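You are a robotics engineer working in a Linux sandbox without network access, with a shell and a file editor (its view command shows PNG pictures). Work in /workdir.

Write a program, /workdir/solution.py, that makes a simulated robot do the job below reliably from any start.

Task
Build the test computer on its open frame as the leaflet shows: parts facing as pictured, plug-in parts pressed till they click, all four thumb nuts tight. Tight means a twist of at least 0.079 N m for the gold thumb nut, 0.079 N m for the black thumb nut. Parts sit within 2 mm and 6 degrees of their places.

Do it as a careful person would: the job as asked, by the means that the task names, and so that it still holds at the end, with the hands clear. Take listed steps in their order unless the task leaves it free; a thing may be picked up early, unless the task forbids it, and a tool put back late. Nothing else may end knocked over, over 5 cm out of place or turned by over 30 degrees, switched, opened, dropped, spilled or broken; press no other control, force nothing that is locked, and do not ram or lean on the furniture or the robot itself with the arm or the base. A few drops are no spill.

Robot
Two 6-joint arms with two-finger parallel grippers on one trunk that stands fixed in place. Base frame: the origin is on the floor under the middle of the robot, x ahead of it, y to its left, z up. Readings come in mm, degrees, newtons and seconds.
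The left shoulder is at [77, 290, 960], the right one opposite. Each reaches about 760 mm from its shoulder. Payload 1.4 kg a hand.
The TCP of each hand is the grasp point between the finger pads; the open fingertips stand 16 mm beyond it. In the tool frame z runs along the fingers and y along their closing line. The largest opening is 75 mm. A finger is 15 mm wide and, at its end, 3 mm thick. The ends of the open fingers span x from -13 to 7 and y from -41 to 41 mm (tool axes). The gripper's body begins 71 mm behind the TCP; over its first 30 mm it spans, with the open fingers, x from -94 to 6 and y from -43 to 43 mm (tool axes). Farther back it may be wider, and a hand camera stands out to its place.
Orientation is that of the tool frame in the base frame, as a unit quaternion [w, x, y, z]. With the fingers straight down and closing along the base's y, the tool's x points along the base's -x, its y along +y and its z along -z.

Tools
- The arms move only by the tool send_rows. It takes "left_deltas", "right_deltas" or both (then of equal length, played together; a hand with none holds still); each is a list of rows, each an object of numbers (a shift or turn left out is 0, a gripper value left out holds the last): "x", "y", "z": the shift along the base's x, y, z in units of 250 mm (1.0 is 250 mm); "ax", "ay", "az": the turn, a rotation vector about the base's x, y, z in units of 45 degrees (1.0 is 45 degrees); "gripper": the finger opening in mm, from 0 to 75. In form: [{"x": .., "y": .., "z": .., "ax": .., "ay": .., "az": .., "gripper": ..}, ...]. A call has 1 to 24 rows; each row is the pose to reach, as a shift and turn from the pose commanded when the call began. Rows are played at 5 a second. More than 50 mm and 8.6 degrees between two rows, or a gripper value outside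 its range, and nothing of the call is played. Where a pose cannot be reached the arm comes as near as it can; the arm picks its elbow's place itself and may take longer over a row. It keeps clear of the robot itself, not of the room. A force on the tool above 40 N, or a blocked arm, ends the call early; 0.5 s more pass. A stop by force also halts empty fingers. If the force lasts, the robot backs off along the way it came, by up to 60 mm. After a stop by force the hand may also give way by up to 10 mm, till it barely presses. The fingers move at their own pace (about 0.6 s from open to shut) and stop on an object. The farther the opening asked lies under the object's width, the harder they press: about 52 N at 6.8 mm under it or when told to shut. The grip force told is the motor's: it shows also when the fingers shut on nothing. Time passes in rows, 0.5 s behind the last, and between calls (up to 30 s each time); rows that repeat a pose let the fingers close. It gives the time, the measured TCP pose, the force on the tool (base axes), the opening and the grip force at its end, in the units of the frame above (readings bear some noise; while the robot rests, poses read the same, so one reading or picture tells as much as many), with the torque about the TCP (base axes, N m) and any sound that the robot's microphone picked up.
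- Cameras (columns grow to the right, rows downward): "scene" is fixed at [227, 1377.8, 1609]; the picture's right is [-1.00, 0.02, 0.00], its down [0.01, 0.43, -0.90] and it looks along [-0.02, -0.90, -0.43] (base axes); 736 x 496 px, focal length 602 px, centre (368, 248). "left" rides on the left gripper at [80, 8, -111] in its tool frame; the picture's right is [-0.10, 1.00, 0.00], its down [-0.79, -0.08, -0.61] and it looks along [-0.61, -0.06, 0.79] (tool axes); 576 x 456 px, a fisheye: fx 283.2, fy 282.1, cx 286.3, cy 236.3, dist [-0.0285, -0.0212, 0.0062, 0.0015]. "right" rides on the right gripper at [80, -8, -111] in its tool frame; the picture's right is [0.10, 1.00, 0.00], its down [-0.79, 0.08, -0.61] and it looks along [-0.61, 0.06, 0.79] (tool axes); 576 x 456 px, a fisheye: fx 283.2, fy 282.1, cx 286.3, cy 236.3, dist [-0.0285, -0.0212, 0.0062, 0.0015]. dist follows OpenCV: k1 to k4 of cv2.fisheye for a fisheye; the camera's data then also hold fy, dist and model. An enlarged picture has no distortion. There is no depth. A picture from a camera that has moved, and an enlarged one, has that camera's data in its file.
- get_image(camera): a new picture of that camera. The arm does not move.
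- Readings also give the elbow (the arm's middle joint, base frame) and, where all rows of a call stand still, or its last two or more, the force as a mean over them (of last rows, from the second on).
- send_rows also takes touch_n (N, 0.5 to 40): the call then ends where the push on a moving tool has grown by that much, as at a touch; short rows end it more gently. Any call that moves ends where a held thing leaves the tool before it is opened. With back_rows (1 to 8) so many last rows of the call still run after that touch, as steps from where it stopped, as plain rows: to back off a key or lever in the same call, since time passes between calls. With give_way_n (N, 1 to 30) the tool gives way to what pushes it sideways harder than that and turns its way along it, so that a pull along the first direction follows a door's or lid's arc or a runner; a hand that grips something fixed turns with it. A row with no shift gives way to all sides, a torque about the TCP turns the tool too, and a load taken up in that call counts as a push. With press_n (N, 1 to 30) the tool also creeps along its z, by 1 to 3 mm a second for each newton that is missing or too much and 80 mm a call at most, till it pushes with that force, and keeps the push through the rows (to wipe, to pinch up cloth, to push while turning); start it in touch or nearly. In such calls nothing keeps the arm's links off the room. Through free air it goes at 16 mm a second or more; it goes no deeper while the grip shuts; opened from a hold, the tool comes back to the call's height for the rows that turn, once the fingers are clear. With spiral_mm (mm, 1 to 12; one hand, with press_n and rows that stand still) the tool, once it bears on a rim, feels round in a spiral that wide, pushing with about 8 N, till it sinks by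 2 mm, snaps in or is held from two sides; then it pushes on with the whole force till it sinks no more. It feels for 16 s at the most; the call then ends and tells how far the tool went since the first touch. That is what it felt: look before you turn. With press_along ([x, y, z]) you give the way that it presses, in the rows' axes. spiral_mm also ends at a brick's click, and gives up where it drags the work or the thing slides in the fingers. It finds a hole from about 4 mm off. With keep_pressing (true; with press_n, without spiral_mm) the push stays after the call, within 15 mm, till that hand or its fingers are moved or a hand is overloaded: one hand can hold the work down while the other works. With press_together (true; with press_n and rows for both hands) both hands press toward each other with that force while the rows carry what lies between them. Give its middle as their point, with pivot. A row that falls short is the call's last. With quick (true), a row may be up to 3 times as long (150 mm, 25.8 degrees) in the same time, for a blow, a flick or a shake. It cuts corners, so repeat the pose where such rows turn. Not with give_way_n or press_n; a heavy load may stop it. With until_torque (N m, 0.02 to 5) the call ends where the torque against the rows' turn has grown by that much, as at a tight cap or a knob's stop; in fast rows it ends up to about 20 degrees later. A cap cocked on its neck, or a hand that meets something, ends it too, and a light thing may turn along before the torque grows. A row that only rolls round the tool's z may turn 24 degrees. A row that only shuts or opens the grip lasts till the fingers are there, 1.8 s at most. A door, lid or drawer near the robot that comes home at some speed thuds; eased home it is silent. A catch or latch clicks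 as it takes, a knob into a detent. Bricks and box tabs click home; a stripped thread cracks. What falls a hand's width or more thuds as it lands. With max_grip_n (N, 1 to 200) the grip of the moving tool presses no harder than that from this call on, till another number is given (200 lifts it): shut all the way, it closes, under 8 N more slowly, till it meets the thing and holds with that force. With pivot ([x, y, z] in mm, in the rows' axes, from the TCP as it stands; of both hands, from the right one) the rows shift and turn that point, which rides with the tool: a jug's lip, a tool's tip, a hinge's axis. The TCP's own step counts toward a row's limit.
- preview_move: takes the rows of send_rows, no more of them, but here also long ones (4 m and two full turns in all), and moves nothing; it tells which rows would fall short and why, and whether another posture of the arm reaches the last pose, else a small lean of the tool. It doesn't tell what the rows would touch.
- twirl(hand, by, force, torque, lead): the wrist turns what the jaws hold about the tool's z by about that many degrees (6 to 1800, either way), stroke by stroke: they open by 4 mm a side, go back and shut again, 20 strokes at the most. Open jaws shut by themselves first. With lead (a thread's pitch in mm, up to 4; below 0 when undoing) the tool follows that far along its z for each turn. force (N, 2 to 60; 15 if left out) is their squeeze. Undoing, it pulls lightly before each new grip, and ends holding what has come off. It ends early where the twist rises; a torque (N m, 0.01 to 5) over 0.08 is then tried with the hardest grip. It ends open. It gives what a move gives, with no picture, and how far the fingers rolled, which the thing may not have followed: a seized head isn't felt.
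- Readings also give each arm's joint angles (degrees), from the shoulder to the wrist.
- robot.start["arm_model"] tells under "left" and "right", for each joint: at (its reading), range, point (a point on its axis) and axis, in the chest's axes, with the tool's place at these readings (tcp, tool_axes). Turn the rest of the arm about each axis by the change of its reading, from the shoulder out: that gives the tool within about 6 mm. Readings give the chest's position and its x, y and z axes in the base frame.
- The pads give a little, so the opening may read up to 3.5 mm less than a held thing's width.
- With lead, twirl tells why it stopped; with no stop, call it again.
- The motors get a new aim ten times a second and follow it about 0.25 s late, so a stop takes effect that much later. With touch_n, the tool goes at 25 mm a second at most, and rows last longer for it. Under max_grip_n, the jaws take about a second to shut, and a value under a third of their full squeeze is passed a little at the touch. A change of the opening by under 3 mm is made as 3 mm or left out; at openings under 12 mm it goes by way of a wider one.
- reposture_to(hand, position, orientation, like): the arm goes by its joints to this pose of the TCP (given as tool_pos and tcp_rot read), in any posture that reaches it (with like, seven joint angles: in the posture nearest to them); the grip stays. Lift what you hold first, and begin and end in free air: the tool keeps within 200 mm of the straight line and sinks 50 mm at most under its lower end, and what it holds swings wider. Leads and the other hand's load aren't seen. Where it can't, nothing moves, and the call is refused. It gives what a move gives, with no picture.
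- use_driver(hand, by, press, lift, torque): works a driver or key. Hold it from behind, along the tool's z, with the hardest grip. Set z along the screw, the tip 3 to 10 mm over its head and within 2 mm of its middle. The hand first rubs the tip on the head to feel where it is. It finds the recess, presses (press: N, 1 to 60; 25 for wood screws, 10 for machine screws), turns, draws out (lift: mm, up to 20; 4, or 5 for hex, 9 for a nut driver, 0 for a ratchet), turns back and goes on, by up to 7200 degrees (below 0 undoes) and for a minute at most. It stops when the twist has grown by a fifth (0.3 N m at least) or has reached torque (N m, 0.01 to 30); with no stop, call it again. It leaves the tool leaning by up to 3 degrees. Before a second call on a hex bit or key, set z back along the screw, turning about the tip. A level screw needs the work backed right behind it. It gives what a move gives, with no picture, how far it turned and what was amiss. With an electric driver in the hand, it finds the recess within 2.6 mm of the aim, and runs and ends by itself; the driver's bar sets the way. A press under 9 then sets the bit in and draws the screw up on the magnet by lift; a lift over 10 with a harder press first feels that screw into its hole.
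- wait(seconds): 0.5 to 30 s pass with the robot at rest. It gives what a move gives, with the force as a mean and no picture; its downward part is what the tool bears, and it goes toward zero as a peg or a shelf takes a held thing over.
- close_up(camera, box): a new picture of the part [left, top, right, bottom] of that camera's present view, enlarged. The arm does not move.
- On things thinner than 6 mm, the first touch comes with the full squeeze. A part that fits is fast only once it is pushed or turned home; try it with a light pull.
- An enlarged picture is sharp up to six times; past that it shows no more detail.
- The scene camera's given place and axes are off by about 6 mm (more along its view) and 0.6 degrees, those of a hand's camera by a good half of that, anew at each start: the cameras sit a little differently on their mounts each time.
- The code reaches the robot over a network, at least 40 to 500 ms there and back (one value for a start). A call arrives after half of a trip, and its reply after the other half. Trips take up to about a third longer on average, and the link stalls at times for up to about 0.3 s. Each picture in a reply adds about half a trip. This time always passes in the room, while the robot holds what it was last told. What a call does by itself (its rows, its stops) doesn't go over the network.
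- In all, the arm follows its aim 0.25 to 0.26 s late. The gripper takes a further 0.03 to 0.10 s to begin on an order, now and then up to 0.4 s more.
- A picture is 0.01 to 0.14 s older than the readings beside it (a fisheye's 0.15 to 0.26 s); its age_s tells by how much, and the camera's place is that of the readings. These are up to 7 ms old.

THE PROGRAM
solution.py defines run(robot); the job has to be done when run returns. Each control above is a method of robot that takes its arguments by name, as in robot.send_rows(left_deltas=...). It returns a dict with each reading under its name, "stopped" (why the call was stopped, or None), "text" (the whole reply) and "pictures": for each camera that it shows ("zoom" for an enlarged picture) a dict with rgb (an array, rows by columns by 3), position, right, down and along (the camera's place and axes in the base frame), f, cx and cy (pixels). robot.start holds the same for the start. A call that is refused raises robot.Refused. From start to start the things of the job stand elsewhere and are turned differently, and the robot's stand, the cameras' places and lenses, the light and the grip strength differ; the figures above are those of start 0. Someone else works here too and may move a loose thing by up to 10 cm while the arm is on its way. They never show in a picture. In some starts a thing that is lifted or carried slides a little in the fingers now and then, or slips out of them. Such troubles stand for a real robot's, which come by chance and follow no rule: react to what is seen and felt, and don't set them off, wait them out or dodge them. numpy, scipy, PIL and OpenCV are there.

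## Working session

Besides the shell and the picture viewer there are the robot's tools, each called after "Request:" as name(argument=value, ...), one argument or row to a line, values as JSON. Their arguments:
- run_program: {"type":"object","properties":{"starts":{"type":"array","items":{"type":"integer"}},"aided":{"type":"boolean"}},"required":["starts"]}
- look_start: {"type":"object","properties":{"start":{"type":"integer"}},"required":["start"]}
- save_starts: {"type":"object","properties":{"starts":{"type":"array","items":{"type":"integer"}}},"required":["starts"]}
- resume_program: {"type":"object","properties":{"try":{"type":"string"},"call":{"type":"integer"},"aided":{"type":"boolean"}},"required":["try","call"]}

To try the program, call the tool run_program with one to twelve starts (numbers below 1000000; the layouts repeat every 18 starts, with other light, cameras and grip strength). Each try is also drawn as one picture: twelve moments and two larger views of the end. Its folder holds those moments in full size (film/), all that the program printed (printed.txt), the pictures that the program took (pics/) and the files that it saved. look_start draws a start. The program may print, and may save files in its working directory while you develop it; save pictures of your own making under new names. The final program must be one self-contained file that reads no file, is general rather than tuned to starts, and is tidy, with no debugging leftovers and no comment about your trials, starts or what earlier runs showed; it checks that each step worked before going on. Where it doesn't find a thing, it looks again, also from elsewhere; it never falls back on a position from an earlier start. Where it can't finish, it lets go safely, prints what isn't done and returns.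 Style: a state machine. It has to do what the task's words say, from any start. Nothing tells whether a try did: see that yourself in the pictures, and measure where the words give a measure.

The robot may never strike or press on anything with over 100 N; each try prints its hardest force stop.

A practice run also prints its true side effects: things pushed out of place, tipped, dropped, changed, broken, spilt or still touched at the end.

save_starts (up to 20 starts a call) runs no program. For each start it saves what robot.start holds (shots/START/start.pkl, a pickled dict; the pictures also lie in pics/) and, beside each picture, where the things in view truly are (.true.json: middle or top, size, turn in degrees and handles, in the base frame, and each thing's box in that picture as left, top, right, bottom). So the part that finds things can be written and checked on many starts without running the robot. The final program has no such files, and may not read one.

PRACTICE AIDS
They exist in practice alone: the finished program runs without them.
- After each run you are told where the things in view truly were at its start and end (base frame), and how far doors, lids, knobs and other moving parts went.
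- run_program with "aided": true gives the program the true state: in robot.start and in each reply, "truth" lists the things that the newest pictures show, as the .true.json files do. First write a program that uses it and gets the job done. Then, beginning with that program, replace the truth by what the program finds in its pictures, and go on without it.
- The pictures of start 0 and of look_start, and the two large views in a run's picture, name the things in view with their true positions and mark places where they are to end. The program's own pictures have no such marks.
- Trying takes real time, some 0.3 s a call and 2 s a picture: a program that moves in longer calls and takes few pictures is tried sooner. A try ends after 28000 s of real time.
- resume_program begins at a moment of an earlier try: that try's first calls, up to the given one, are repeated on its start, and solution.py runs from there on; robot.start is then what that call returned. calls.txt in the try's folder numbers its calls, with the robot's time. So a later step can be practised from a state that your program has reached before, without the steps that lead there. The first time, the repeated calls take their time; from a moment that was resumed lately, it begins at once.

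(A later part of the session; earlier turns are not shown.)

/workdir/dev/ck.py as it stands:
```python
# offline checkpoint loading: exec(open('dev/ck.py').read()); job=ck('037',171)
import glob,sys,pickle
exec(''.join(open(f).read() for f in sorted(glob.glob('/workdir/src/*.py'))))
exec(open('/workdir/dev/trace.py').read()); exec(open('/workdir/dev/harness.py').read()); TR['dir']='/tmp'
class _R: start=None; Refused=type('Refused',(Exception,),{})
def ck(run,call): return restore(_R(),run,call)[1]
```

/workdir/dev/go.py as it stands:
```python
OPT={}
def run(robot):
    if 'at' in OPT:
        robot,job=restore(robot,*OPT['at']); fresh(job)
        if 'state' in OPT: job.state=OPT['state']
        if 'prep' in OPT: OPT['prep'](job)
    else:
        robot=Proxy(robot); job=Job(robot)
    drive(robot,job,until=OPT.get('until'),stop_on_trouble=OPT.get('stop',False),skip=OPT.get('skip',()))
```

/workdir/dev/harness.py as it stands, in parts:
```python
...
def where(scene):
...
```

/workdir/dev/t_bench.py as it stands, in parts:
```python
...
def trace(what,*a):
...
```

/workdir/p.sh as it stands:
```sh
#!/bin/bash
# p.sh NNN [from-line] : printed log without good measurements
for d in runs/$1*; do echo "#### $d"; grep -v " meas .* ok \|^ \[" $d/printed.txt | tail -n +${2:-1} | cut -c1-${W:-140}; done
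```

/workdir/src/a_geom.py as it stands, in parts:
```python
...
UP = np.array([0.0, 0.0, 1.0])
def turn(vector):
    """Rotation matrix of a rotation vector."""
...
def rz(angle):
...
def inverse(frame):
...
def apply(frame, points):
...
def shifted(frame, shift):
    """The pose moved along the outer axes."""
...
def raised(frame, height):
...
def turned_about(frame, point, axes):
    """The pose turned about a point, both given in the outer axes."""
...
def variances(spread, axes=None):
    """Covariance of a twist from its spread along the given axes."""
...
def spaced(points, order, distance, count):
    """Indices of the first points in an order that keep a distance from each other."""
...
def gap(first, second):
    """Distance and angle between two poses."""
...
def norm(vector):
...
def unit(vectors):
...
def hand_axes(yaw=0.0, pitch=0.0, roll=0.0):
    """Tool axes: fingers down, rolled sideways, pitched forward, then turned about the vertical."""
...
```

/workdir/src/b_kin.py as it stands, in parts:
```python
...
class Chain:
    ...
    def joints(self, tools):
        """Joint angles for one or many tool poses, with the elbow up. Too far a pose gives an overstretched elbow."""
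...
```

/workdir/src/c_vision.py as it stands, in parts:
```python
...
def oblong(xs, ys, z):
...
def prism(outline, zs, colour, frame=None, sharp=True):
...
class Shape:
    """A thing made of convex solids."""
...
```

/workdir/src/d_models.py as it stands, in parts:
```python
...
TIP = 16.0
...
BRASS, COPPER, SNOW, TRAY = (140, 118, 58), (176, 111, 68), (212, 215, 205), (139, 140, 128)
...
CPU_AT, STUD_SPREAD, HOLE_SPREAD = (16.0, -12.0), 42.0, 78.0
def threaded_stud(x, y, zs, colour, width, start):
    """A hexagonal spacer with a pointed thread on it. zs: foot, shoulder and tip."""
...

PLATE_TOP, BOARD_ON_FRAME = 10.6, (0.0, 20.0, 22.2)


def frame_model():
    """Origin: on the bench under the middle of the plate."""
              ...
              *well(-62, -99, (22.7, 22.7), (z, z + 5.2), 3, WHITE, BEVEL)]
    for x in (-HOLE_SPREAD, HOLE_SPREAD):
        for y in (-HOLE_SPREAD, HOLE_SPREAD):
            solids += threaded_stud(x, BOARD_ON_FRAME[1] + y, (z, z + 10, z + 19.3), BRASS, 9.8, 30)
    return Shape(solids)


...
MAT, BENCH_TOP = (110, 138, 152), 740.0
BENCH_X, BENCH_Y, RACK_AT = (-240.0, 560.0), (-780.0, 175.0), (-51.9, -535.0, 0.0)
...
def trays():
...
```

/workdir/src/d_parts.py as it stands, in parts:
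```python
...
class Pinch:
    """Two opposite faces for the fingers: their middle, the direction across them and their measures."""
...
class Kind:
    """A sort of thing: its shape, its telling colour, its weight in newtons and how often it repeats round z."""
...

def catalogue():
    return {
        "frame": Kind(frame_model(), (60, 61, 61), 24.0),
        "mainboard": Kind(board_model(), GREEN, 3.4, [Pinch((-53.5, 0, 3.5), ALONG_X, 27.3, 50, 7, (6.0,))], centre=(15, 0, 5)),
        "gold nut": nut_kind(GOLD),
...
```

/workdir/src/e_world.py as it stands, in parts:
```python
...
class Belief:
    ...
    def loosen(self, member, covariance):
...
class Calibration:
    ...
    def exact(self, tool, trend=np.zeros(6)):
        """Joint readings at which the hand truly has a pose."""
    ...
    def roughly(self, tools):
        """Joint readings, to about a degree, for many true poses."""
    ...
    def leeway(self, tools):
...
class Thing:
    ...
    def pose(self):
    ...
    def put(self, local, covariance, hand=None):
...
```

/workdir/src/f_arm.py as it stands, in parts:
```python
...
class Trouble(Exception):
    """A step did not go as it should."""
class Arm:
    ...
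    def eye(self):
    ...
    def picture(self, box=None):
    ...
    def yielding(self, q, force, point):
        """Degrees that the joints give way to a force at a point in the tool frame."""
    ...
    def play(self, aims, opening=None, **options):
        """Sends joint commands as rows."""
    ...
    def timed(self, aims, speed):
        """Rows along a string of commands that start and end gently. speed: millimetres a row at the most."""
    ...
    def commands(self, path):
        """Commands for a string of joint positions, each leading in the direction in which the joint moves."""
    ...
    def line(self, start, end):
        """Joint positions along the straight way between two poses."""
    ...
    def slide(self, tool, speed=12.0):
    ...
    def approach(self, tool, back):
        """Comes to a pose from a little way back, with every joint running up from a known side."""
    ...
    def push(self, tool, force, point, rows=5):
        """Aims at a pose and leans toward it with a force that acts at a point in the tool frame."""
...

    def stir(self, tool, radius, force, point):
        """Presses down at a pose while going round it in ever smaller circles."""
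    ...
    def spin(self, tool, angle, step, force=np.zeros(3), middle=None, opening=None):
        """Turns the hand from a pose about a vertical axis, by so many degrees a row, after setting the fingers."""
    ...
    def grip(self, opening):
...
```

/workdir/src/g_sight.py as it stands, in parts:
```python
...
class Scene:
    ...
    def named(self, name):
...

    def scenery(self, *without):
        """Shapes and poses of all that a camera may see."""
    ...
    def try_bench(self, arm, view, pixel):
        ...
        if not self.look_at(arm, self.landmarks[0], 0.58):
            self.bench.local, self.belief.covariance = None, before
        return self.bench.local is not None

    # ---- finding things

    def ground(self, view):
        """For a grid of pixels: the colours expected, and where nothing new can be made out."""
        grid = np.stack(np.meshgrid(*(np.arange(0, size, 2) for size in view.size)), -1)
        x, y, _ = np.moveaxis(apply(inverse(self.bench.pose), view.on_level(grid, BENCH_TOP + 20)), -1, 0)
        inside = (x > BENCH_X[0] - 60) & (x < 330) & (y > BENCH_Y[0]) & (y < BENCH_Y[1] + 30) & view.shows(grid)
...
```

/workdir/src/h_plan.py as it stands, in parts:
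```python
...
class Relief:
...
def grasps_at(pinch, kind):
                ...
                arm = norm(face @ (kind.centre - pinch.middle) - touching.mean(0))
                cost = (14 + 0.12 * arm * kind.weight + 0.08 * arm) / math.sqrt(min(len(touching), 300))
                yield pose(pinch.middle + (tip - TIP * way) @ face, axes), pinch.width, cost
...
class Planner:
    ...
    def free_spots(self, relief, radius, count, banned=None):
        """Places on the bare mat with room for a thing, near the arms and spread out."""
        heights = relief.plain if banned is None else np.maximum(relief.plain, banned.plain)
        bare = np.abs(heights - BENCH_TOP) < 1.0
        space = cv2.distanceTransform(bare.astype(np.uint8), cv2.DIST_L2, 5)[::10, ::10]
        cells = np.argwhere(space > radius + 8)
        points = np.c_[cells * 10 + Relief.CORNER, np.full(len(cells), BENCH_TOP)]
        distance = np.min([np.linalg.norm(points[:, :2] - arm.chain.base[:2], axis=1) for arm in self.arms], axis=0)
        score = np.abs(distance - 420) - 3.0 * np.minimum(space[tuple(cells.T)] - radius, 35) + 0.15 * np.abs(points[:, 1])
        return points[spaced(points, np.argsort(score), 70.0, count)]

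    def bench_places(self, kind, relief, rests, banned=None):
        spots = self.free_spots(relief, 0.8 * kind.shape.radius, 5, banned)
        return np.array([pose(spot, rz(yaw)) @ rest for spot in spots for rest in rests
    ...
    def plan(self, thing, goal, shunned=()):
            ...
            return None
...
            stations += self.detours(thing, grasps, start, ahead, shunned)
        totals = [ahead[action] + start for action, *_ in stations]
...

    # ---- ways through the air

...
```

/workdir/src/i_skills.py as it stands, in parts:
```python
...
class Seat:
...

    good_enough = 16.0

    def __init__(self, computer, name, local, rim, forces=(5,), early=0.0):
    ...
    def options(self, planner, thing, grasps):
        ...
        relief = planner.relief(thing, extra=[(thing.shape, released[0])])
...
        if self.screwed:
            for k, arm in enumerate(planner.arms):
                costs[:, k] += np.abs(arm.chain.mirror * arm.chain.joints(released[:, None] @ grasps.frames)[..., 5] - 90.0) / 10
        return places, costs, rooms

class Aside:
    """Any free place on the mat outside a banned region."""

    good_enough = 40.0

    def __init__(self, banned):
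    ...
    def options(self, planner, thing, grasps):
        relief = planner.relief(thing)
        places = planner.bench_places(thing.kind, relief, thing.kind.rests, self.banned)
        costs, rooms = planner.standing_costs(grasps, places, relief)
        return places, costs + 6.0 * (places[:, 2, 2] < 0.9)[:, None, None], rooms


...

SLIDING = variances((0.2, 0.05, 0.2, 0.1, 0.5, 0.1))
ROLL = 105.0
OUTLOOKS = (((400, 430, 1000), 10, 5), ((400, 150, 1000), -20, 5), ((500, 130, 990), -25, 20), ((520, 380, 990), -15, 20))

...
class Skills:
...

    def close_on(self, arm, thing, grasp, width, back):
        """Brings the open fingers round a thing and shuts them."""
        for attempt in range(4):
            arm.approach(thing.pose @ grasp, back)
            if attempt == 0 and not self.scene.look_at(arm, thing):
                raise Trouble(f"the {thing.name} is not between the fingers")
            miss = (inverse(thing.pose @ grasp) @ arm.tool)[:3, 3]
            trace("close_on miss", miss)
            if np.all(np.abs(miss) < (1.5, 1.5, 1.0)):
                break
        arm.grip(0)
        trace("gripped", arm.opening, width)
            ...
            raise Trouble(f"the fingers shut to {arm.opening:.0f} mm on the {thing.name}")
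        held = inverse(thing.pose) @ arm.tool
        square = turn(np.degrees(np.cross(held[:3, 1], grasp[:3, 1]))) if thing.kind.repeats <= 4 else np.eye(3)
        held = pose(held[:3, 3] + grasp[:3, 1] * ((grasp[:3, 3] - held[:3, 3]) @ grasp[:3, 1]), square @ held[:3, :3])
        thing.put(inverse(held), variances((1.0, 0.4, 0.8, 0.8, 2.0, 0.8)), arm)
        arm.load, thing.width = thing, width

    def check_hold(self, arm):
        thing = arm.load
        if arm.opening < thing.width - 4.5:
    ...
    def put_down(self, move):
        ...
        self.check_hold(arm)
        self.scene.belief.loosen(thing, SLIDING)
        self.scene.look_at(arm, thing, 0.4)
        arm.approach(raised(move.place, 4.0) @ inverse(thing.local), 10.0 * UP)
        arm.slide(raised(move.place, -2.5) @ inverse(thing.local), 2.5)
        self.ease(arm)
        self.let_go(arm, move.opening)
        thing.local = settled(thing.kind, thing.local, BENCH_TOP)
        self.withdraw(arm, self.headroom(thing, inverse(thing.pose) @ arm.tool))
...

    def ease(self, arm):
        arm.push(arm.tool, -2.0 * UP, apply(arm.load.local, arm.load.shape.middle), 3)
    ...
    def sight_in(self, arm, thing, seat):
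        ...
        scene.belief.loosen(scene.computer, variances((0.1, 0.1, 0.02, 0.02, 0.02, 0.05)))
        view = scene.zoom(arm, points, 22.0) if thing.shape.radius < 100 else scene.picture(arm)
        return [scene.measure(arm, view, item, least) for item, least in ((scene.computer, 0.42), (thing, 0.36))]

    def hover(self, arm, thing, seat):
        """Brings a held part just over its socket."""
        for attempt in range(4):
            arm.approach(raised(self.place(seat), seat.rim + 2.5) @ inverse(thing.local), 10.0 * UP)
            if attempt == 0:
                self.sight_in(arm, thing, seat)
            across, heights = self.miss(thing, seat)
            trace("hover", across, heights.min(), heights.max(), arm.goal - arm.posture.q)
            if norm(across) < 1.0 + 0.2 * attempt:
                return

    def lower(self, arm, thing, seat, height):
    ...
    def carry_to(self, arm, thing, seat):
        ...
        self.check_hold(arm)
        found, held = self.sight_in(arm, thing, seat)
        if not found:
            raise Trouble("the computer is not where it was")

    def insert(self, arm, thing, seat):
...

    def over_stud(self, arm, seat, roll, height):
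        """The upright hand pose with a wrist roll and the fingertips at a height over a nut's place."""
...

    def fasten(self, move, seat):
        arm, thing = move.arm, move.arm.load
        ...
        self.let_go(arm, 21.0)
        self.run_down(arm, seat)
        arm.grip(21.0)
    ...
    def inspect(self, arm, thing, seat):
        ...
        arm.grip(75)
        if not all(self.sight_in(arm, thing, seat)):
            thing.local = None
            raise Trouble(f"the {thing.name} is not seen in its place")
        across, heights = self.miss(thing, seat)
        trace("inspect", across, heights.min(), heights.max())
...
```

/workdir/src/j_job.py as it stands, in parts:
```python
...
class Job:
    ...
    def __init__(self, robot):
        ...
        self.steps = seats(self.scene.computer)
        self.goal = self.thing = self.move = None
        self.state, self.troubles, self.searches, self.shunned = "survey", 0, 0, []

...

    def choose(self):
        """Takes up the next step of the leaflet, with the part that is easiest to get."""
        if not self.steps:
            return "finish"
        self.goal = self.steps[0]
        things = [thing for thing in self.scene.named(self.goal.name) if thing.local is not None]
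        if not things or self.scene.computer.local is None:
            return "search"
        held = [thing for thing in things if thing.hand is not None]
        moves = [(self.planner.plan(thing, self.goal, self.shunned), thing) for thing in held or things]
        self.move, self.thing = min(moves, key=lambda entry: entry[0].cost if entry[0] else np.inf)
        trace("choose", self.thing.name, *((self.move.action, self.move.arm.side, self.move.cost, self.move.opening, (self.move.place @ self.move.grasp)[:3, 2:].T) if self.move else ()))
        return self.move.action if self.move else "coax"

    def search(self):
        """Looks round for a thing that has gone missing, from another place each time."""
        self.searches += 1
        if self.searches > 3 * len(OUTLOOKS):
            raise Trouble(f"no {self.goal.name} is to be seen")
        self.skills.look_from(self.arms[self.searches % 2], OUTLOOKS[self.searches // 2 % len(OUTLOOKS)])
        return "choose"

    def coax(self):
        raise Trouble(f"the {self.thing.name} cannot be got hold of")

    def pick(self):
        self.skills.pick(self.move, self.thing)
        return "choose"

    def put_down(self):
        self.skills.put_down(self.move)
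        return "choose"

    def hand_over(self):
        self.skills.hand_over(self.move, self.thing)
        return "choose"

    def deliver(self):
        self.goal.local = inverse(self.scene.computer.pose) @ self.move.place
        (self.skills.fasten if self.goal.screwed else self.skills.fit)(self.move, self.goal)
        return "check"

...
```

View /tmp/a.png

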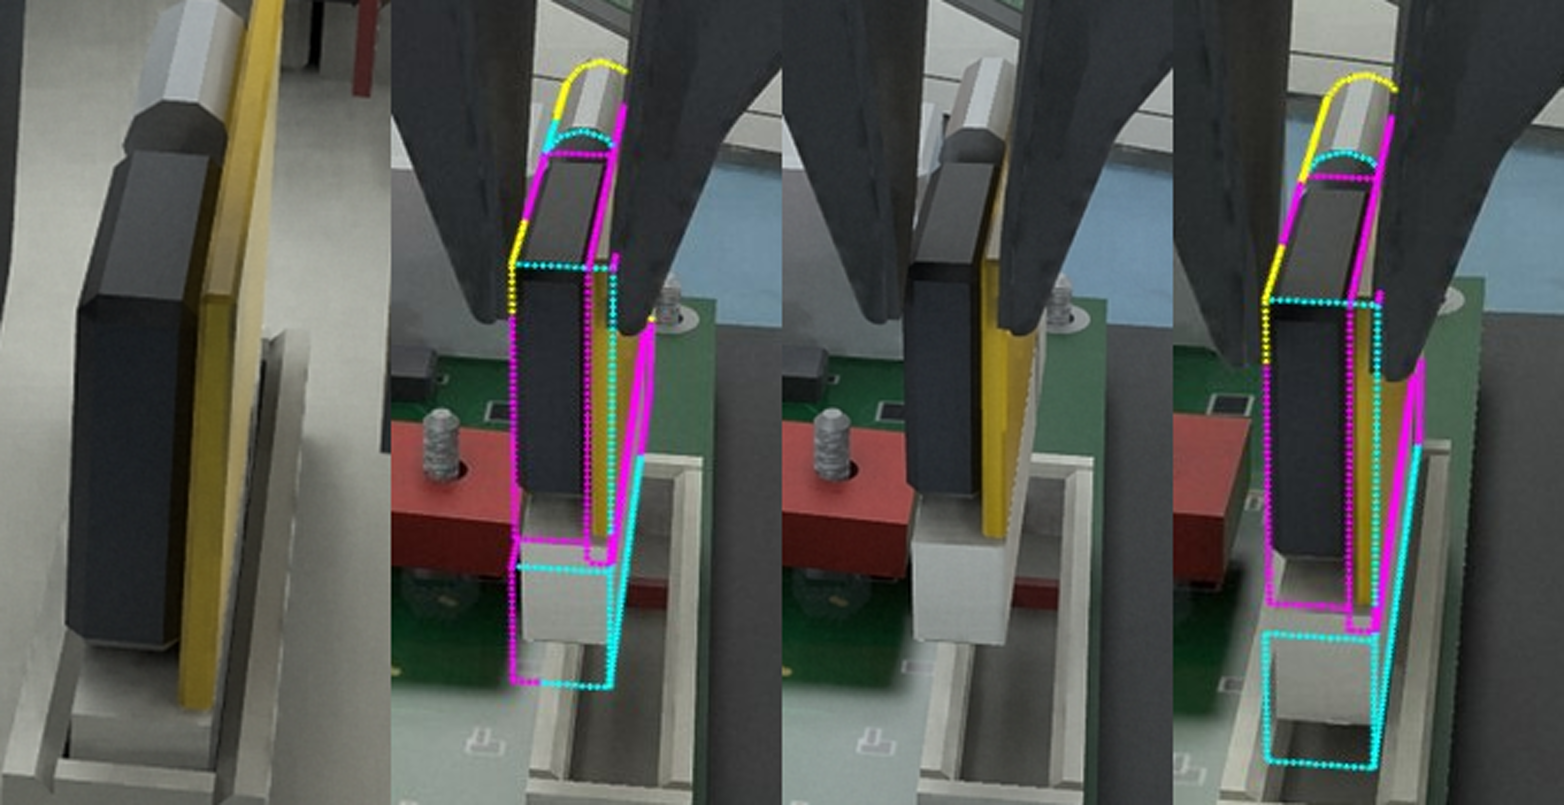

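```bash
cd /workdir; cat dev/fitmodel.py | head -90; cat dev/tools.py; grep -n "power" dev/m_*.py | head; grep -o '"name": "plug-in power module"[^}]*' shots/10/pics/000_right.true.json
```

```text
"""joint fit of model params and camera poses. shots: list of (views, eye) ; model(P)->list of (Shape,T)"""
def views_of(e,eye=None,fishy=False):
    vs=[View(z,eye) for z in e['zoom']]
    if fishy or not vs: vs=[View(e['pic'],eye)]+vs
    return vs
def set_eye(vs,eye):
    for v in vs: v.eye=eye
def locate(vs,shape,T,others=(),rng=6,reach=4,scanview=0):
    """correct the eye of views so that shape at T fits"""
    v=vs[scanview]; eye=v.eye
    C=np.array([turned_about(T,eye[:3,3],eye[:3,:3]@turn((a,b,c))@eye[:3,:3].T) for a in np.arange(-rng,rng+.1,.5) for b in np.arange(-rng,rng+.1,.5) for c in (-3,0,3)])
    s=scan(v,shape,T,C,others,blur=2.0)
    f=refine(vs,shape,C[s.argmax()],others,spread=(6,6,6,3,3,3),reach=reach)
    f=refine(vs,shape,f.frame,others,spread=(6,6,6,3,3,3),reach=reach/2)
    set_eye(vs,T@inverse(f.frame)@eye); return f
def fit_params(model,P,free,shots,occl=None,reaches=(2.5,2,1.5,1,1,.7,.5,.5),psig=2.0,camsig=(3,3,3,1.5,1.5,1.5),verbose=True,most=1200,only=None):
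    P=dict(P); P0=dict(P); nP=len(free); N=nP+6*len(shots)
    def edges(things): return [apply(T,sh.edges) for sh,T in things]
    for reach in reaches:
        things=model(P); E=edges(things)
        dE=[]
        for k in free:
            Q=dict(P); Q[k]+=0.01; dE.append([(a-b)/0.01 for a,b in zip(edges(model(Q)),E)])
        dE=[np.array([d[j] for d in dE]).reshape(nP,*E[j].shape) for j in range(len(things))]
        lines=[]
        mids=[]
        for si,vs in enumerate(shots):
            mid=np.mean([apply(T,sh.middle) for sh,T in things],0); mids.append(mid)
            for v in vs:
                for j,(sh,T) in enumerate(things):
                    if not any(s.sharp for s in sh.solids) or (only and j not in only(si)): continue
                    oth=[t for i,t in enumerate(things) if i!=j and (not only or i in only(si))]+(occl(si) if occl else [])
                    o=Outline(v,sh,T,oth,most)
                    if len(o.points)<4: continue
                    g=v.grain(apply(T,o.points.mean(0))); wide=max(reach/g,2.5); sigma=max(.8,min(wide/6,.5/g))
                    off=np.linspace(-wide-1,wide+1,int(min(4*wide,40))//2*2+5)
                    sc,px,ac=o.profiles(v,T,off,sigma); pts=apply(T,o.points)
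                    slope=np.stack([((v.project(pts+.1*e)-px)*ac).sum(1)*10 for e in np.eye(3)],1)
                    ed=sh.edges[o.edge]; share=np.linalg.norm(o.points-ed[:,0],axis=1)/np.linalg.norm(ed[:,1]-ed[:,0],axis=1)
                    d=dE[j][:,o.edge]; d=d[:,:,0]*(1-share[:,None])+d[:,:,1]*share[:,None]
                    R=np.zeros((len(pts),N)); R[:,:nP]=np.einsum('pni,ni->np',d,slope)
                    R[:,nP+6*si:nP+6*si+6]=np.einsum('ni,nij->nj',slope,twist_matrix(pts,mid))
                    lines.append((R,*peaks(sc,off),o.weight,wide))
        sig=np.r_[[psig]*nP,np.tile(camsig,len(shots))]; prior=np.diag(1/sig**2)
        cur=np.r_[[P[k]-P0[k] for k in free],np.zeros(N-nP)]; step=np.zeros(N)
        for narrow in (.6,.6,.45,.45,.3,.3):
            H=prior.copy(); b=-prior@cur; fo=to=0; ss=0
            for R,sc,pl,w,wide in lines:
                width=max(narrow*wide,.9); ch=sc*np.exp(-.5*((pl-(R@step)[:,None])/width)**2); m=ch.sum(1)
                tg=(ch*pl).sum(1)/(m+1e-12); tr=w*m/(m+.05); s=.2*tr/(.6*width)**2
                H+=(R.T*s)@R; b+=R.T@(s*tg); fo+=tr.sum(); to+=w.sum(); ss+=(tr*(tg-R@step)**2).sum()
            step=np.linalg.solve(H,b)
        for i,k in enumerate(free): P[k]+=step[i]
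        for si,vs in enumerate(shots):
            M=twisted(np.eye(4),mids[si],step[nP+6*si:nP+6*si+6]); set_eye(vs,inverse(M)@vs[0].eye)
    sd=np.sqrt(np.diag(np.linalg.inv(H)))
    if verbose:
        print('support %.2f rms px %.2f'%(fo/to,(ss/fo)**.5)); print(', '.join('%s=%.2f%s'%(k,P[k],'' if sd[i]<.15 else '(±%.1f)'%sd[i]) for i,k in enumerate(free)))
    return P
def colours(things,shots,occl=None,step=3):
    """mean seen colour of each distinct model colour"""
    acc={}
    for si,vs in enumerate(shots):
        for v in vs:
            px=np.stack(np.meshgrid(np.arange(2,v.size[0]-2,step),np.arange(2,v.size[1]-2,step)),-1).reshape(-1,2)
            d,c,n,w=cast(list(things)+(occl(si) if occl else []),v.eye[:3,3],v.rays(px)); seen=sample(v.rgb,px)
            ok=~np.isnan(c[:,0])
            for col in np.unique(c[ok],axis=0):
                m=(c==col).all(1); acc.setdefault(tuple(col.astype(int).tolist()),[]).append(np.c_[seen[m],n[m,2]])
    for k,a in acc.items():
        a=np.vstack(a); t=a[:,3]>.7
        print(k,'top',np.median(a[t,:3],0).round() if t.any() else None,'side',np.median(a[~t,:3],0).round() if (~t).any() else None,len(a))
def triang(obs):
    """obs: list of (view,(u,v) in the 180-rotated picture)"""
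    A=np.zeros((3,3));b=np.zeros(3)
    for v,p in obs:
        r=v.rays(v.size-1-np.array(p,float)); M=np.eye(3)-np.outer(r,r); A+=M; b+=M@v.eye[:3,3]
    return np.linalg.solve(A,b)
def lev(v,p,z): return v.on_level(v.size-1-np.array(p,float),z)
CAMOFF={('014','left'):(.44,1.68,.75),('014','right'):(-5.33,.43,3.97)}
def hand_of(e,eye,run='014'):
    side=e['side']; rel=inverse(e['T'])@View(e['pic']).read
    return (hand_model(e['read'][side+'_gripper_width']),eye@inverse(rel)@pose(CAMOFF.get((run,side),(0,0,0))))
import pickle,glob,os,sys
from PIL import Image
np.set_printoptions(linewidth=200,suppress=True,precision=2)
def load(n): return pickle.load(open(glob.glob('/workdir/runs/%s*/log.pkl'%n)[0],'rb'))
def draw(view,things,others=(),scale=1,img=None,most=2500):
    im=np.clip(view.rgb,0,255).astype(np.uint8) if img is None else img
    if scale!=1 and img is None: im=cv2.resize(im,None,fx=scale,fy=scale,interpolation=cv2.INTER_CUBIC)
    im=np.ascontiguousarray(im)
    for k,(sh,T) in enumerate(things):
        o=Outline(view,sh,T,[t for j,t in enumerate(things) if j!=k]+list(others),most)
        if not len(o.points): continue
        for p,w in zip((view.project(apply(T,o.points))+0.5)*scale-0.5,o.weight):
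            cv2.circle(im,(int(round(p[0]*8)),int(round(p[1]*8))),6,(255,0,255) if w==1 else (255,255,0) if w>.5 else (0,255,255),-1,cv2.LINE_AA,3)
    return im
def show(ims,cols=3,rot=True,path='/tmp/a.png',w=None):
    if w: ims=[cv2.resize(i,(w,round(i.shape[0]*w/i.shape[1])),interpolation=cv2.INTER_AREA) for i in ims]
    h=max(i.shape[0] for i in ims); w=max(i.shape[1] for i in ims); cols=min(cols,len(ims))
    W=np.zeros((h*((len(ims)+cols-1)//cols),w*cols,3),np.uint8)
    for k,i in enumerate(ims):
        if rot: i=i[::-1,::-1]
        W[k//cols*h:k//cols*h+i.shape[0],k%cols*w:k%cols*w+i.shape[1]]=i
    Image.fromarray(W).save(path)
def ortho(view,T,xs,ys,z,res,grid=10):
    """top view of plane z in frame T: up = +x, left = +y"""
    X,Y=np.meshgrid(np.arange(xs[1],xs[0],-res),np.arange(ys[1],ys[0],-res),indexing='ij')
    px=view.project(apply(T,np.stack([X,Y,np.full_like(X,z)],-1)))
    im=np.ascontiguousarray(np.clip(sample(view.rgb,px)*view.shows(px,0)[...,None],0,255).astype(np.uint8))
    if grid:
        for x in range(int(np.ceil(xs[0]/grid))*grid,int(xs[1])+1,grid):
            for y in range(int(np.ceil(ys[0]/grid))*grid,int(ys[1])+1,grid):
                cv2.circle(im,(int(round((ys[1]-y)/res)),int(round((xs[1]-x)/res))),1,(255,255,0),-1)
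            cv2.putText(im,str(x),(0,int((xs[1]-x)/res)+3),0,.35,(255,255,0))
        for y in range(int(np.ceil(ys[0]/grid))*grid,int(ys[1])+1,grid): cv2.putText(im,str(y),(int((ys[1]-y)/res)-8,10),0,.35,(255,255,0))
    return im
dev/m_trayb.py:12:def power(g):
dev/m_trayb.py:49:    M,W,D,C,K,T=memory(g),power(g),drive(g),card(g),cooler(g),tray(g); out=[]
"name": "plug-in power module", "centre": [370.0, -227.0, 763.0], "size": [9.0, 50.0, 38.0], "yaw": -90.0, "tilt": 0, "foot_top_z": [744.0, 782.0], "box": [174, 133, 195, 181]
```

```bash
cd /workdir
python3 - <<'EOF'
import re
s=open('src/g_sight.py').read()
s=s.replace('''            self.bench.local, self.belief.covariance = None, before
        return self.bench.local is not None
''','''            self.bench.local, self.belief.covariance = None, before
            return False
        offset = arm.calibration.values[:3] * (1, 1, 0)
        for thing in (self.bench, *self.landmarks):
            thing.local = shifted(thing.local, -offset)
        for each in self.arms:
            each.calibration.values[:3] -= offset
        return True
''')
open('src/g_sight.py','w').write(s)

s=open('src/d_models.py').read()
s=s.replace('''PLATE_TOP, BOARD_ON_FRAME = 10.6, (0.0, 20.0, 22.2)
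''','''PLATE_TOP, BOARD_ON_FRAME = 10.6, (0.0, 20.0, 22.2)
STUDS = [(x, BOARD_ON_FRAME[1] + y) for x in (-HOLE_SPREAD, HOLE_SPREAD) for y in (-HOLE_SPREAD, HOLE_SPREAD)]
''')
s=s.replace('''    for x in (-HOLE_SPREAD, HOLE_SPREAD):
        for y in (-HOLE_SPREAD, HOLE_SPREAD):
            solids += threaded_stud(x, BOARD_ON_FRAME[1] + y, (z, z + 10, z + 19.3), BRASS, 9.8, 30)
''','''    for x, y in STUDS:
        solids += threaded_stud(x, y, (z, z + 10, z + 19.3), BRASS, 9.8, 30)
''')
open('src/d_models.py','w').write(s)

s=open('src/d_parts.py').read()
s=s.replace('''def catalogue():
    return {
        "frame": Kind(frame_model(), (60, 61, 61), 24.0),''','''def catalogue():
    spacers = [Pinch((x, y, PLATE_TOP + 5), rz(angle)[:, 0], 8.5, 9, 10, (7.5,)) for x, y in STUDS for angle in (0, 60, 120)]
    return {
        "frame": Kind(frame_model(), (60, 61, 61), 24.0, spacers),''')
open('src/d_parts.py','w').write(s)

s=open('src/h_plan.py').read()
s=s.replace("cost = (14 + 0.12 * arm * kind.weight + 0.08 * arm) / math.sqrt(min(len(touching), 300))",
            "cost = (36 + 0.12 * arm * min(kind.weight, 4.0) + 0.25 * arm) / math.sqrt(min(len(touching), 300)) - 2.0")
s=s.replace('''        bare = np.abs(heights - BENCH_TOP) < 1.0
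        space = cv2.distanceTransform(bare.astype(np.uint8), cv2.DIST_L2, 5)[::10, ::10]
        cells = np.argwhere(space > radius + 8)
        points = np.c_[cells * 10 + Relief.CORNER, np.full(len(cells), BENCH_TOP)]
''','''        space = sum(cv2.distanceTransform((np.abs(heights - floor) < 1.0).astype(np.uint8), cv2.DIST_L2, 5)[::10, ::10]
                    for floor in (BENCH_TOP, BENCH_TOP + 4.0))
        cells = np.argwhere(space > radius + 12)
        points = np.c_[cells * 10 + Relief.CORNER, heights[::10, ::10][tuple(cells.T)]]
''')
s=s.replace("Places on the bare mat with room","Bare places on the mat and the trays with room")
s=s.replace("score = np.abs(distance - 420) - 3.0","score = 1.5 * np.abs(distance - 380) - 3.0")
s=s.replace("return points[spaced(points, np.argsort(score), 70.0, count)]","return points[spaced(points, np.argsort(score), 60.0, count)]")
s=s.replace("spots = self.free_spots(relief, 0.8 * kind.shape.radius, 5, banned)","spots = self.free_spots(relief, 0.8 * kind.shape.radius, 8, banned)")
s=s.replace('''        stations = [("deliver", *goal.options(self, thing, grasps))]
        ahead = {"deliver": stations[0][2]}
        if (start + ahead["deliver"].min(0, initial=np.inf)).min() > goal.good_enough:
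            stations += self.detours(thing, grasps, start, ahead, shunned)''','''        stations = [("deliver", *goal.options(self, thing, grasps))]
        ahead = {"deliver": stations[0][2]}
        if (start + ahead["deliver"].min(0, initial=np.inf)).min() > start.min() + goal.good_enough:
            stations += self.detours(thing, grasps, start, ahead, shunned)''')
a=s.index("    # ---- ways through the air")
s=s[:a]+'''    # ---- drawing the frame nearer

    def berth(self):
        """Where the frame is handiest: between the trays, near the bench's edge, toward the left arm."""
        bench, frame = self.scene.bench.pose, self.scene.computer.pose
        reach = np.abs((self.scene.computer.kind.shape.corners @ (bench[:3, :3].T @ frame[:3, :3]).T)).max(0)
        x = max(BENCH_X[0] + reach[0] + 6.0, apply(inverse(bench), (430, 0, 0))[0])
        right, left = RACK_AT[1] + 120 + reach[1], -104 - reach[1]
        return pose(apply(bench, (x, max(left - 18.0, (left + right) / 2), 0)), frame[:3, :3])

    def lane(self, berth, margin):
        """A block over the ground that the frame covers on its way."""
        corners = np.vstack([apply(frame, self.scene.computer.kind.shape.corners) for frame in (self.scene.computer.pose, berth)])
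        corners = np.vstack([corners[:, :2] + margin * rz(angle)[:2, 0] for angle in range(0, 360, 45)])
        return Shape([prism(corners[ConvexHull(corners).vertices], (BENCH_TOP - 10, BENCH_TOP + 200), None, sharp=False)])

    def towed(self, frame, stud, shift):
        """The poses of the frame while it trails behind a stud that is drawn along."""
        frames = []
        for _ in range(6):
            point = apply(frame, (*stud, 0))
            arm = point - frame[:3, 3]
            frame = shifted(turned_about(frame, point, rz(math.degrees(np.cross(arm, shift / 6)[2] / (arm @ arm + 90.0 ** 2)))), shift / 6)
            frames.append(frame)
        return np.array(frames)

    def pull(self, berth):
        """The pull at a stud that brings the frame nearest to its berth, or None."""
        computer, relief = self.scene.computer, self.relief(self.scene.computer)
        rim = sheet([(-103, -123, 0), (103, -123, 0), (103, 123, 0), (-103, 123, 0)], 4.0)
        feet = oblong((-94, 94), (-112, 112), 0)
        grasps = grasps_of(computer.kind)
        standing, _ = self.standing_costs(grasps, computer.pose[None], self.relief())

        def distance(frame):
            return np.dot(gap(frame, berth), (1.0, 1.3))

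        pulls = []
        for stud, length, angle in itertools.product(STUDS, (20, 35, 50, 65), range(0, 360, 15)):
            shift = length * rz(angle)[:, 0]
            frames = self.towed(computer.pose, stud, shift)
            if (distance(frames[-1]) < distance(computer.pose) - 12 and relief.heights(placed(frames[1:], rim)).max() < BENCH_TOP + 1
                    and relief.heights(placed(frames, feet)).min() > BENCH_TOP - 1):
                own = np.linalg.norm(apply(grasps.frames, (0, 0, 0))[:, :2] - stud, axis=1) < 40
                ends = np.array([shifted(tool, shift) for tool in computer.pose @ grasps.frames])
                costs = standing[0] + grasps.costs + [np.where(own, self.reach_costs(arm, ends), np.inf) for arm in self.arms]
                side, k = np.unravel_index(costs.argmin(), costs.shape)
                move = Move("draw", self.arms[side], grasps.frames[k], grasps.widths[k], frames[-1], 22.0, distance(frames[-1]) + costs.min())
                move.shift = shift
                pulls.append(move)
        return min((move for move in pulls if np.isfinite(move.cost)), key=lambda move: move.cost, default=None)

'''+s[a:]
s=s.replace("apply(grasps.frames, (0, 0, 0))[:, :2]","grasps.frames[:, :2, 3]")
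open('src/h_plan.py','w').write(s)

s=open('src/f_arm.py').read()
s=s.replace('''    def stir(self''','''    def haul(self, path, force, point):
        """Moves along joint positions against a force."""
        aims = [aim + self.yielding(q, force, point) for aim, q in zip(self.commands(path), path)]
        self.play(self.timed(aims, 6.0))
        self.goal = self.posture.q.copy()

    def stir(self''')
open('src/f_arm.py','w').write(s)

s=open('src/i_skills.py').read()
s=s.replace("SLIDING = variances((0.2, 0.05, 0.2, 0.1, 0.5, 0.1))","SLIDING, SLIPPED = variances((0.2, 0.05, 0.2, 0.1, 0.5, 0.1)), variances((5.0, 0.7, 5.0, 2.0, 14.0, 2.0))")
s=s.replace("variances((1.0, 0.4, 0.8, 0.8, 2.0, 0.8)), arm)","variances((1.6, 0.5, 1.4, 1.2, 3.0, 1.2)), arm)")
# close_on split
s=s.replace('''    def close_on(self, arm, thing, grasp, width, back):
        """Brings the open fingers round a thing and shuts them."""
''','''    def close_on(self, arm, thing, grasp, width, back):
        """Brings the open fingers round a thing and takes it."""
        self.pinch(arm, thing, grasp, width, back)
        held = inverse(thing.pose) @ arm.tool
        square = turn(np.degrees(np.cross(held[:3, 1], grasp[:3, 1]))) if thing.kind.repeats <= 4 else np.eye(3)
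        held = pose(held[:3, 3] + grasp[:3, 1] * ((grasp[:3, 3] - held[:3, 3]) @ grasp[:3, 1]), square @ held[:3, :3])
        thing.put(inverse(held), variances((1.6, 0.5, 1.4, 1.2, 3.0, 1.2)), arm)
        arm.load, thing.width = thing, width

    def pinch(self, arm, thing, grasp, width, back):
''')
a=s.index("        held = inverse(thing.pose) @ arm.tool",s.index("    def pinch(")); b=s.index("\n    def check_hold")
s=s[:a]+s[b:]
s=s.replace("settled(thing.kind, thing.local, BENCH_TOP)","settled(thing.kind, thing.local, apply(move.place, thing.shape.corners)[:, 2].min())")
s=s.replace('''    def ease(self, arm):''','''    def draw(self, move):
        """Draws the frame along by one of its studs."""
        arm, scene, frame = move.arm, self.scene, self.scene.computer
        self.make_way(arm)
        self.go(arm, raised(frame.pose @ move.grasp, 35.0))
        if not scene.look_at(arm, frame):
            frame.local = None
            raise Trouble("the frame is not where it was")
        arm.grip(move.opening)
        arm.slide(raised(frame.pose @ move.grasp, 12.0))
        self.pinch(arm, frame, move.grasp, move.width, 10.0 * UP)
        start, tips = arm.tool, (0, 0, TIP - 4)
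        arm.haul(arm.line(start, shifted(start, move.shift)), 8.0 * unit(move.shift), tips)
        trace("drawn", move.shift, apply(arm.tool, tips) - apply(start, tips), gap(start, arm.tool), arm.force, arm.opening)
        arm.push(arm.tool, np.zeros(3), tips)
        shift = (apply(arm.tool, tips) - apply(start, tips)) * (1, 1, 0)
        stud = min(STUDS, key=lambda stud: norm(move.grasp[:2, 3] - stud))
        frame.put(self.planner.towed(frame.pose, stud, shift)[-1], variances((6, 6, 0.2, 0.1, 0.1, 5)))
        arm.grip(move.opening)
        self.withdraw(arm, 60.0)
        arm.grip(75)
        if not scene.measure(arm, scene.picture(arm), frame):
            frame.local = None

    def ease(self, arm):''')
s=s.replace('''        scene.belief.loosen(thing, SLIDING)
        scene.belief.loosen(scene.computer, variances((0.1, 0.1, 0.02, 0.02, 0.02, 0.05)))
        view = scene.zoom(arm, points, 22.0) if thing.shape.radius < 100 else scene.picture(arm)
        return [scene.measure(arm, view, item, least) for item, least in ((scene.computer, 0.42), (thing, 0.36))]
''','''        view = scene.zoom(arm, points, 22.0) if thing.shape.radius < 100 else scene.picture(arm)
        if not self.follow(arm, view, scene.computer, STANDING, NUDGED):
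            raise Trouble("the computer is not where it was")
        if not self.follow(arm, view, thing, *((SLIDING, SLIPPED) if thing.hand else (STANDING, TOPPLED))):
            raise Trouble(f"the {thing.name} is not seen where it should be")

    def follow(self, arm, view, thing, *changes):
        """Measures a thing that may have moved a little or, failing that, a good deal."""
        for change in changes:
            self.scene.belief.loosen(thing, change)
            if self.scene.measure(arm, view, thing, 0.42):
                return True
        return False
''')
s=s.replace("ROLL = 105.0\n","STANDING, NUDGED = variances((0.1, 0.1, 0.02, 0.02, 0.02, 0.05)), variances((6.0, 6.0, 0.2, 0.1, 0.1, 3.0))\nTOPPLED = variances((3.0, 3.0, 3.0, 6.0, 6.0, 5.0))\n")
s=s.replace('''        found, held = self.sight_in(arm, thing, seat)
        if not found:
            raise Trouble("the computer is not where it was")
''','''        self.sight_in(arm, thing, seat)
''')
s=s.replace('''        if not all(self.sight_in(arm, thing, seat)):
            thing.local = None
            raise Trouble(f"the {thing.name} is not seen in its place")
''','''        self.sight_in(arm, thing, seat)
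''')
s=s.replace('''            if attempt == 0:
                self.sight_in(arm, thing, seat)
''','''            if attempt == 0:
                self.check_hold(arm)
                self.sight_in(arm, thing, seat)
''')
a=s.index("    def over_stud("); b=s.index("    def fasten(")
s=s[:a]+'''    def orbit(self, arm, tool, middle, relief):
        """How far a hand can go round a vertical axis from a pose: clockwise (below zero) and the other way."""
        angles = np.arange(-240, 241, 10)
        tools = np.array([turned_about(tool, middle, rz(angle)) for angle in angles])
        q = arm.calibration.roughly(tools)
        free = (leeway(q) > 5) & np.isfinite(self.planner.reach_costs(arm, tools)) & (q[:, 2] > 38)
        free &= (relief.room(tools, np.full(len(tools), 15.0)) >= 0) & (np.abs(q[:, 5] - q[24, 5]) < np.abs(angles) + 60)
        return angles[(angles < 0) & ~free].max(initial=-250) + 10, angles[(angles > 0) & ~free].min(initial=250) - 10

    def start_nut(self, arm, thing, seat):
        """Gets a held nut onto its stud and turns it until it holds against a light pull."""
        for _ in range(3):
            self.insert(arm, thing, seat)
            start, middle = arm.tool, thing.pose[:3, 3]
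            angle = max(self.orbit(arm, raised(start, 6.0), middle, self.planner.relief())[0], -120)
            arm.spin(start, angle, 7.0, -4.0 * UP, middle)
            low = self.miss(thing, seat)[1].max()
            arm.push(arm.tool, 6.0 * UP, np.zeros(3))
            high = self.miss(thing, seat)[1].max()
            trace("start nut", angle, low, high, arm.force)
            if high < low + 1.8 and low < seat.rim - 2.0:
                self.ease(arm)
                return
            self.withdraw(arm, 12.0)
            arm.spin(arm.tool, -angle, 12.0)
        raise Trouble(f"the {thing.name} does not catch its thread")

    def strokes(self, arm, thing, seat):
        """The hand pose at the end of the longest handy stroke round a nut's place, and that stroke's angle."""
        middle, relief, best = self.place(seat)[:3, 3], self.planner.relief(thing), None
        way = middle - arm.chain.base
        for pitch in (0, 10, 20, 30, 40):
            axes = hand_axes(math.degrees(math.atan2(way[1], way[0])), pitch)
            tool = pose(middle + UP * (seat.early + 3.0 + 0.06 * pitch) - axes[:, 2] * (TIP - 3.0), axes)
            first, last = self.orbit(arm, tool, middle, relief)
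            if best is None or last - first - 1.5 * pitch > best[0]:
                best = last - first - 1.5 * pitch, turned_about(tool, middle, rz(first)), last - first
        if best[2] < 40:
            raise Trouble(f"the {arm.side} hand cannot go round the {thing.name}")
        return best[1:]

    def run_down(self, arm, thing, seat):
        """Turns a started nut stroke by stroke until the wrist feels it tight."""
        middle = self.place(seat)[:3, 3]
        end, angle = self.strokes(arm, thing, seat)
        trace("strokes", end[2, 2], angle)
        self.turn_to(arm, end, middle)
        for _ in range(math.ceil(3200 / angle)):
            arm.spin(end, angle, 20.0, middle=middle, opening=21.0)
            arm.spin(turned_about(end, middle, rz(angle)), -angle, 15.0, middle=middle, opening=0.0)
            twist = arm.chain.mirror * (arm.posture.q[5] - arm.aim[5])
            trace("stroke", twist, arm.moment[2], arm.opening, (arm.tool - end)[:3, 3], arm.heard)
            if arm.opening < 10.0:
                raise Trouble(f"the {thing.name} has left its stud")
            if twist > 1.5:
                return
        raise Trouble(f"the {thing.name} does not get tight")

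    def turn_to(self, arm, tool, middle):
        """Takes open fingers that stand round a nut to another such pose."""
        self.withdraw(arm, 18.0)
        arm.follow([arm.calibration.exact(raised(tool, 18.0))])
        arm.approach(raised(tool, 9.0), 9.0 * UP)
        arm.slide(tool, 3.0)

'''+s[b:]
s=s.replace("self.run_down(arm, seat)","self.run_down(arm, thing, seat)")
s=s.replace('''        costs, rooms = planner.standing_costs(grasps, released, relief, 300.0 if self.screwed else 2.0, 2.5)
        if self.screwed:
            for k, arm in enumerate(planner.arms):
                costs[:, k] += np.abs(arm.chain.mirror * arm.chain.joints(released[:, None] @ grasps.frames)[..., 5] - 90.0) / 10
''','''        costs, rooms = planner.standing_costs(grasps, released, relief, 3.0, 2.0)
        if self.screwed:
            costs = np.max([np.roll(costs, steps, axis=0) for steps in range(7)], axis=0)
''')
s=s.replace("    good_enough = 16.0\n","    good_enough = 10.0\n")
s=s.replace('''        places = planner.bench_places(thing.kind, relief, thing.kind.rests, self.banned)
        costs, rooms = planner.standing_costs(grasps, places, relief)
        return places, costs + 6.0 * (places[:, 2, 2] < 0.9)[:, None, None], rooms
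''','''        places = planner.bench_places(thing.kind, relief, thing.kind.rests, self.banned)
        costs, rooms = planner.standing_costs(grasps, places, relief)
        return places, costs + 6.0 * (places[:, 2, 2] < 0.9)[:, None, None], rooms
''')
s=s.replace('''"""Any free place on the mat outside a banned region."""

    good_enough = 40.0
''','''"""Any free place on the bench outside a banned region."""

    good_enough = 40.0
''')
open('src/i_skills.py','w').write(s)

s=open('src/j_job.py').read()
s=s.replace("        self.goal = self.thing = self.move = None\n","        self.goal = self.thing = self.move = self.berth = None\n        self.pulls = 8\n")
a=s.index("    def choose("); b=s.index("    def search(")
s=s[:a]+'''    def choose(self):
        """Takes up the next step of the leaflet, once the frame stands within easy reach."""
        if not self.steps:
            return "finish"
        self.goal = self.steps[0]
        if self.scene.computer.local is None:
            return "search"
        if self.pulls:
            return "arrange"
        things = [thing for thing in self.scene.named(self.goal.name) if thing.local is not None]
        return self.decide(things) if things else "search"

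    def decide(self, things):
        """Plans for the one of some things that is easiest to bring to the goal."""
        held = [arm.load for arm in self.arms if arm.load is not None]
        moves = [(self.planner.plan(thing, self.goal, self.shunned), thing) for thing in held or things]
        self.move, self.thing = min(moves, key=lambda entry: entry[0].cost if entry[0] else np.inf)
        trace("choose", self.thing.name, *((self.move.action, self.move.arm.side, self.move.cost, self.move.opening, (self.move.place @ self.move.grasp)[:3, 2], self.move.place[:3, 3]) if self.move else ()))
        return self.move.action if self.move else "coax"

    def arrange(self):
        """Clears the way for the frame and plans the next pull at it."""
        computer = self.scene.computer
        self.berth = self.planner.berth() if self.berth is None else self.berth
        lane = self.planner.lane(self.berth, 22.0)
        things = [thing for thing in self.scene.placed() if thing is not computer and self.scene.is_loose(thing)
                  and lane.distance(apply(thing.pose, thing.shape.corners)).min() <= 0.0]
        if gap(computer.pose, self.berth)[0] > 22.0 or any(arm.load for arm in self.arms):
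            if things or any(arm.load for arm in self.arms):
                self.goal = Aside(Relief([(lane, pose())]))
                return self.decide(things)
            self.move = self.planner.pull(self.berth)
            trace("pull", gap(computer.pose, self.berth), *((self.move.arm.side, self.move.shift, self.move.grasp[:3, 3]) if self.move else ()))
            if self.move is not None:
                self.pulls -= 1
                return "draw"
        self.pulls = 0
        return "choose"

    def draw(self):
        self.skills.draw(self.move)
        return "choose"

'''+s[b:]
s=s.replace('''    def deliver(self):
''','''    def deliver(self):
        if isinstance(self.goal, Aside):
            return "put_down"
''')
open('src/j_job.py','w').write(s)
s=open('src/g_sight.py').read()
s=s.replace('''    def scenery(self''','''    def is_loose(self, thing):
        """Whether a thing is out of the places in the trays."""
        return not any(name == thing.name and norm((self.bench.pose @ stored - thing.pose)[:3, 3]) < 25 for name, stored, _ in STORED)

    def scenery(self''',1)
open('src/g_sight.py','w').write(s)
EOF
grep -n "def prism\|def oblong\|def distance\|def rod\|def box" -A6 src/c_vision.py | head -70
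./mk.py dev/go.py "OPT.update(stop=True,until=lambda j: len(j.steps)<14)"
```

```text
33:def oblong(xs, ys, z):
34-    return level([(xs[0], ys[0]), (xs[1], ys[0]), (xs[1], ys[1]), (xs[0], ys[1])], z)
35-
36-
37:def prism(outline, zs, colour, frame=None, sharp=True):
38-    return Solid(level(outline, zs[0]), level(outline, zs[1]), colour, frame, sharp)
39-
40-
41:def box(xs, ys, zs, colour, frame=None, sharp=True):
42-    return Solid(oblong(xs, ys, zs[0]), oblong(xs, ys, zs[1]), colour, frame, sharp)
43-
44-
45-def span(middle, width):
46-    return middle - width / 2, middle + width / 2
47-
--
49:def rod(x, y, diameters, zs, colour, frame=None, sides=16, start=0.0, sharp=True):
50-    angles = np.radians(start) + np.arange(sides) * 2 * np.pi / sides
51-    circle = np.c_[np.cos(angles), np.sin(angles)] / 2
52-    under, over = (level((x, y) + circle * d, z) for d, z in zip(np.broadcast_to(diameters, 2), zs))
53-    return Solid(under, over, colour, frame, sharp)
54-
55-
--
117:    def distance(self, points):
118-        """Distance of points from the shape, a little short near corners and negative inside."""
119-        heights = points @ self.normals.T - self.offsets
120-        return np.maximum.reduceat(heights, self.first, axis=1).min(1)
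121-
122-
123-def joined(things):
```

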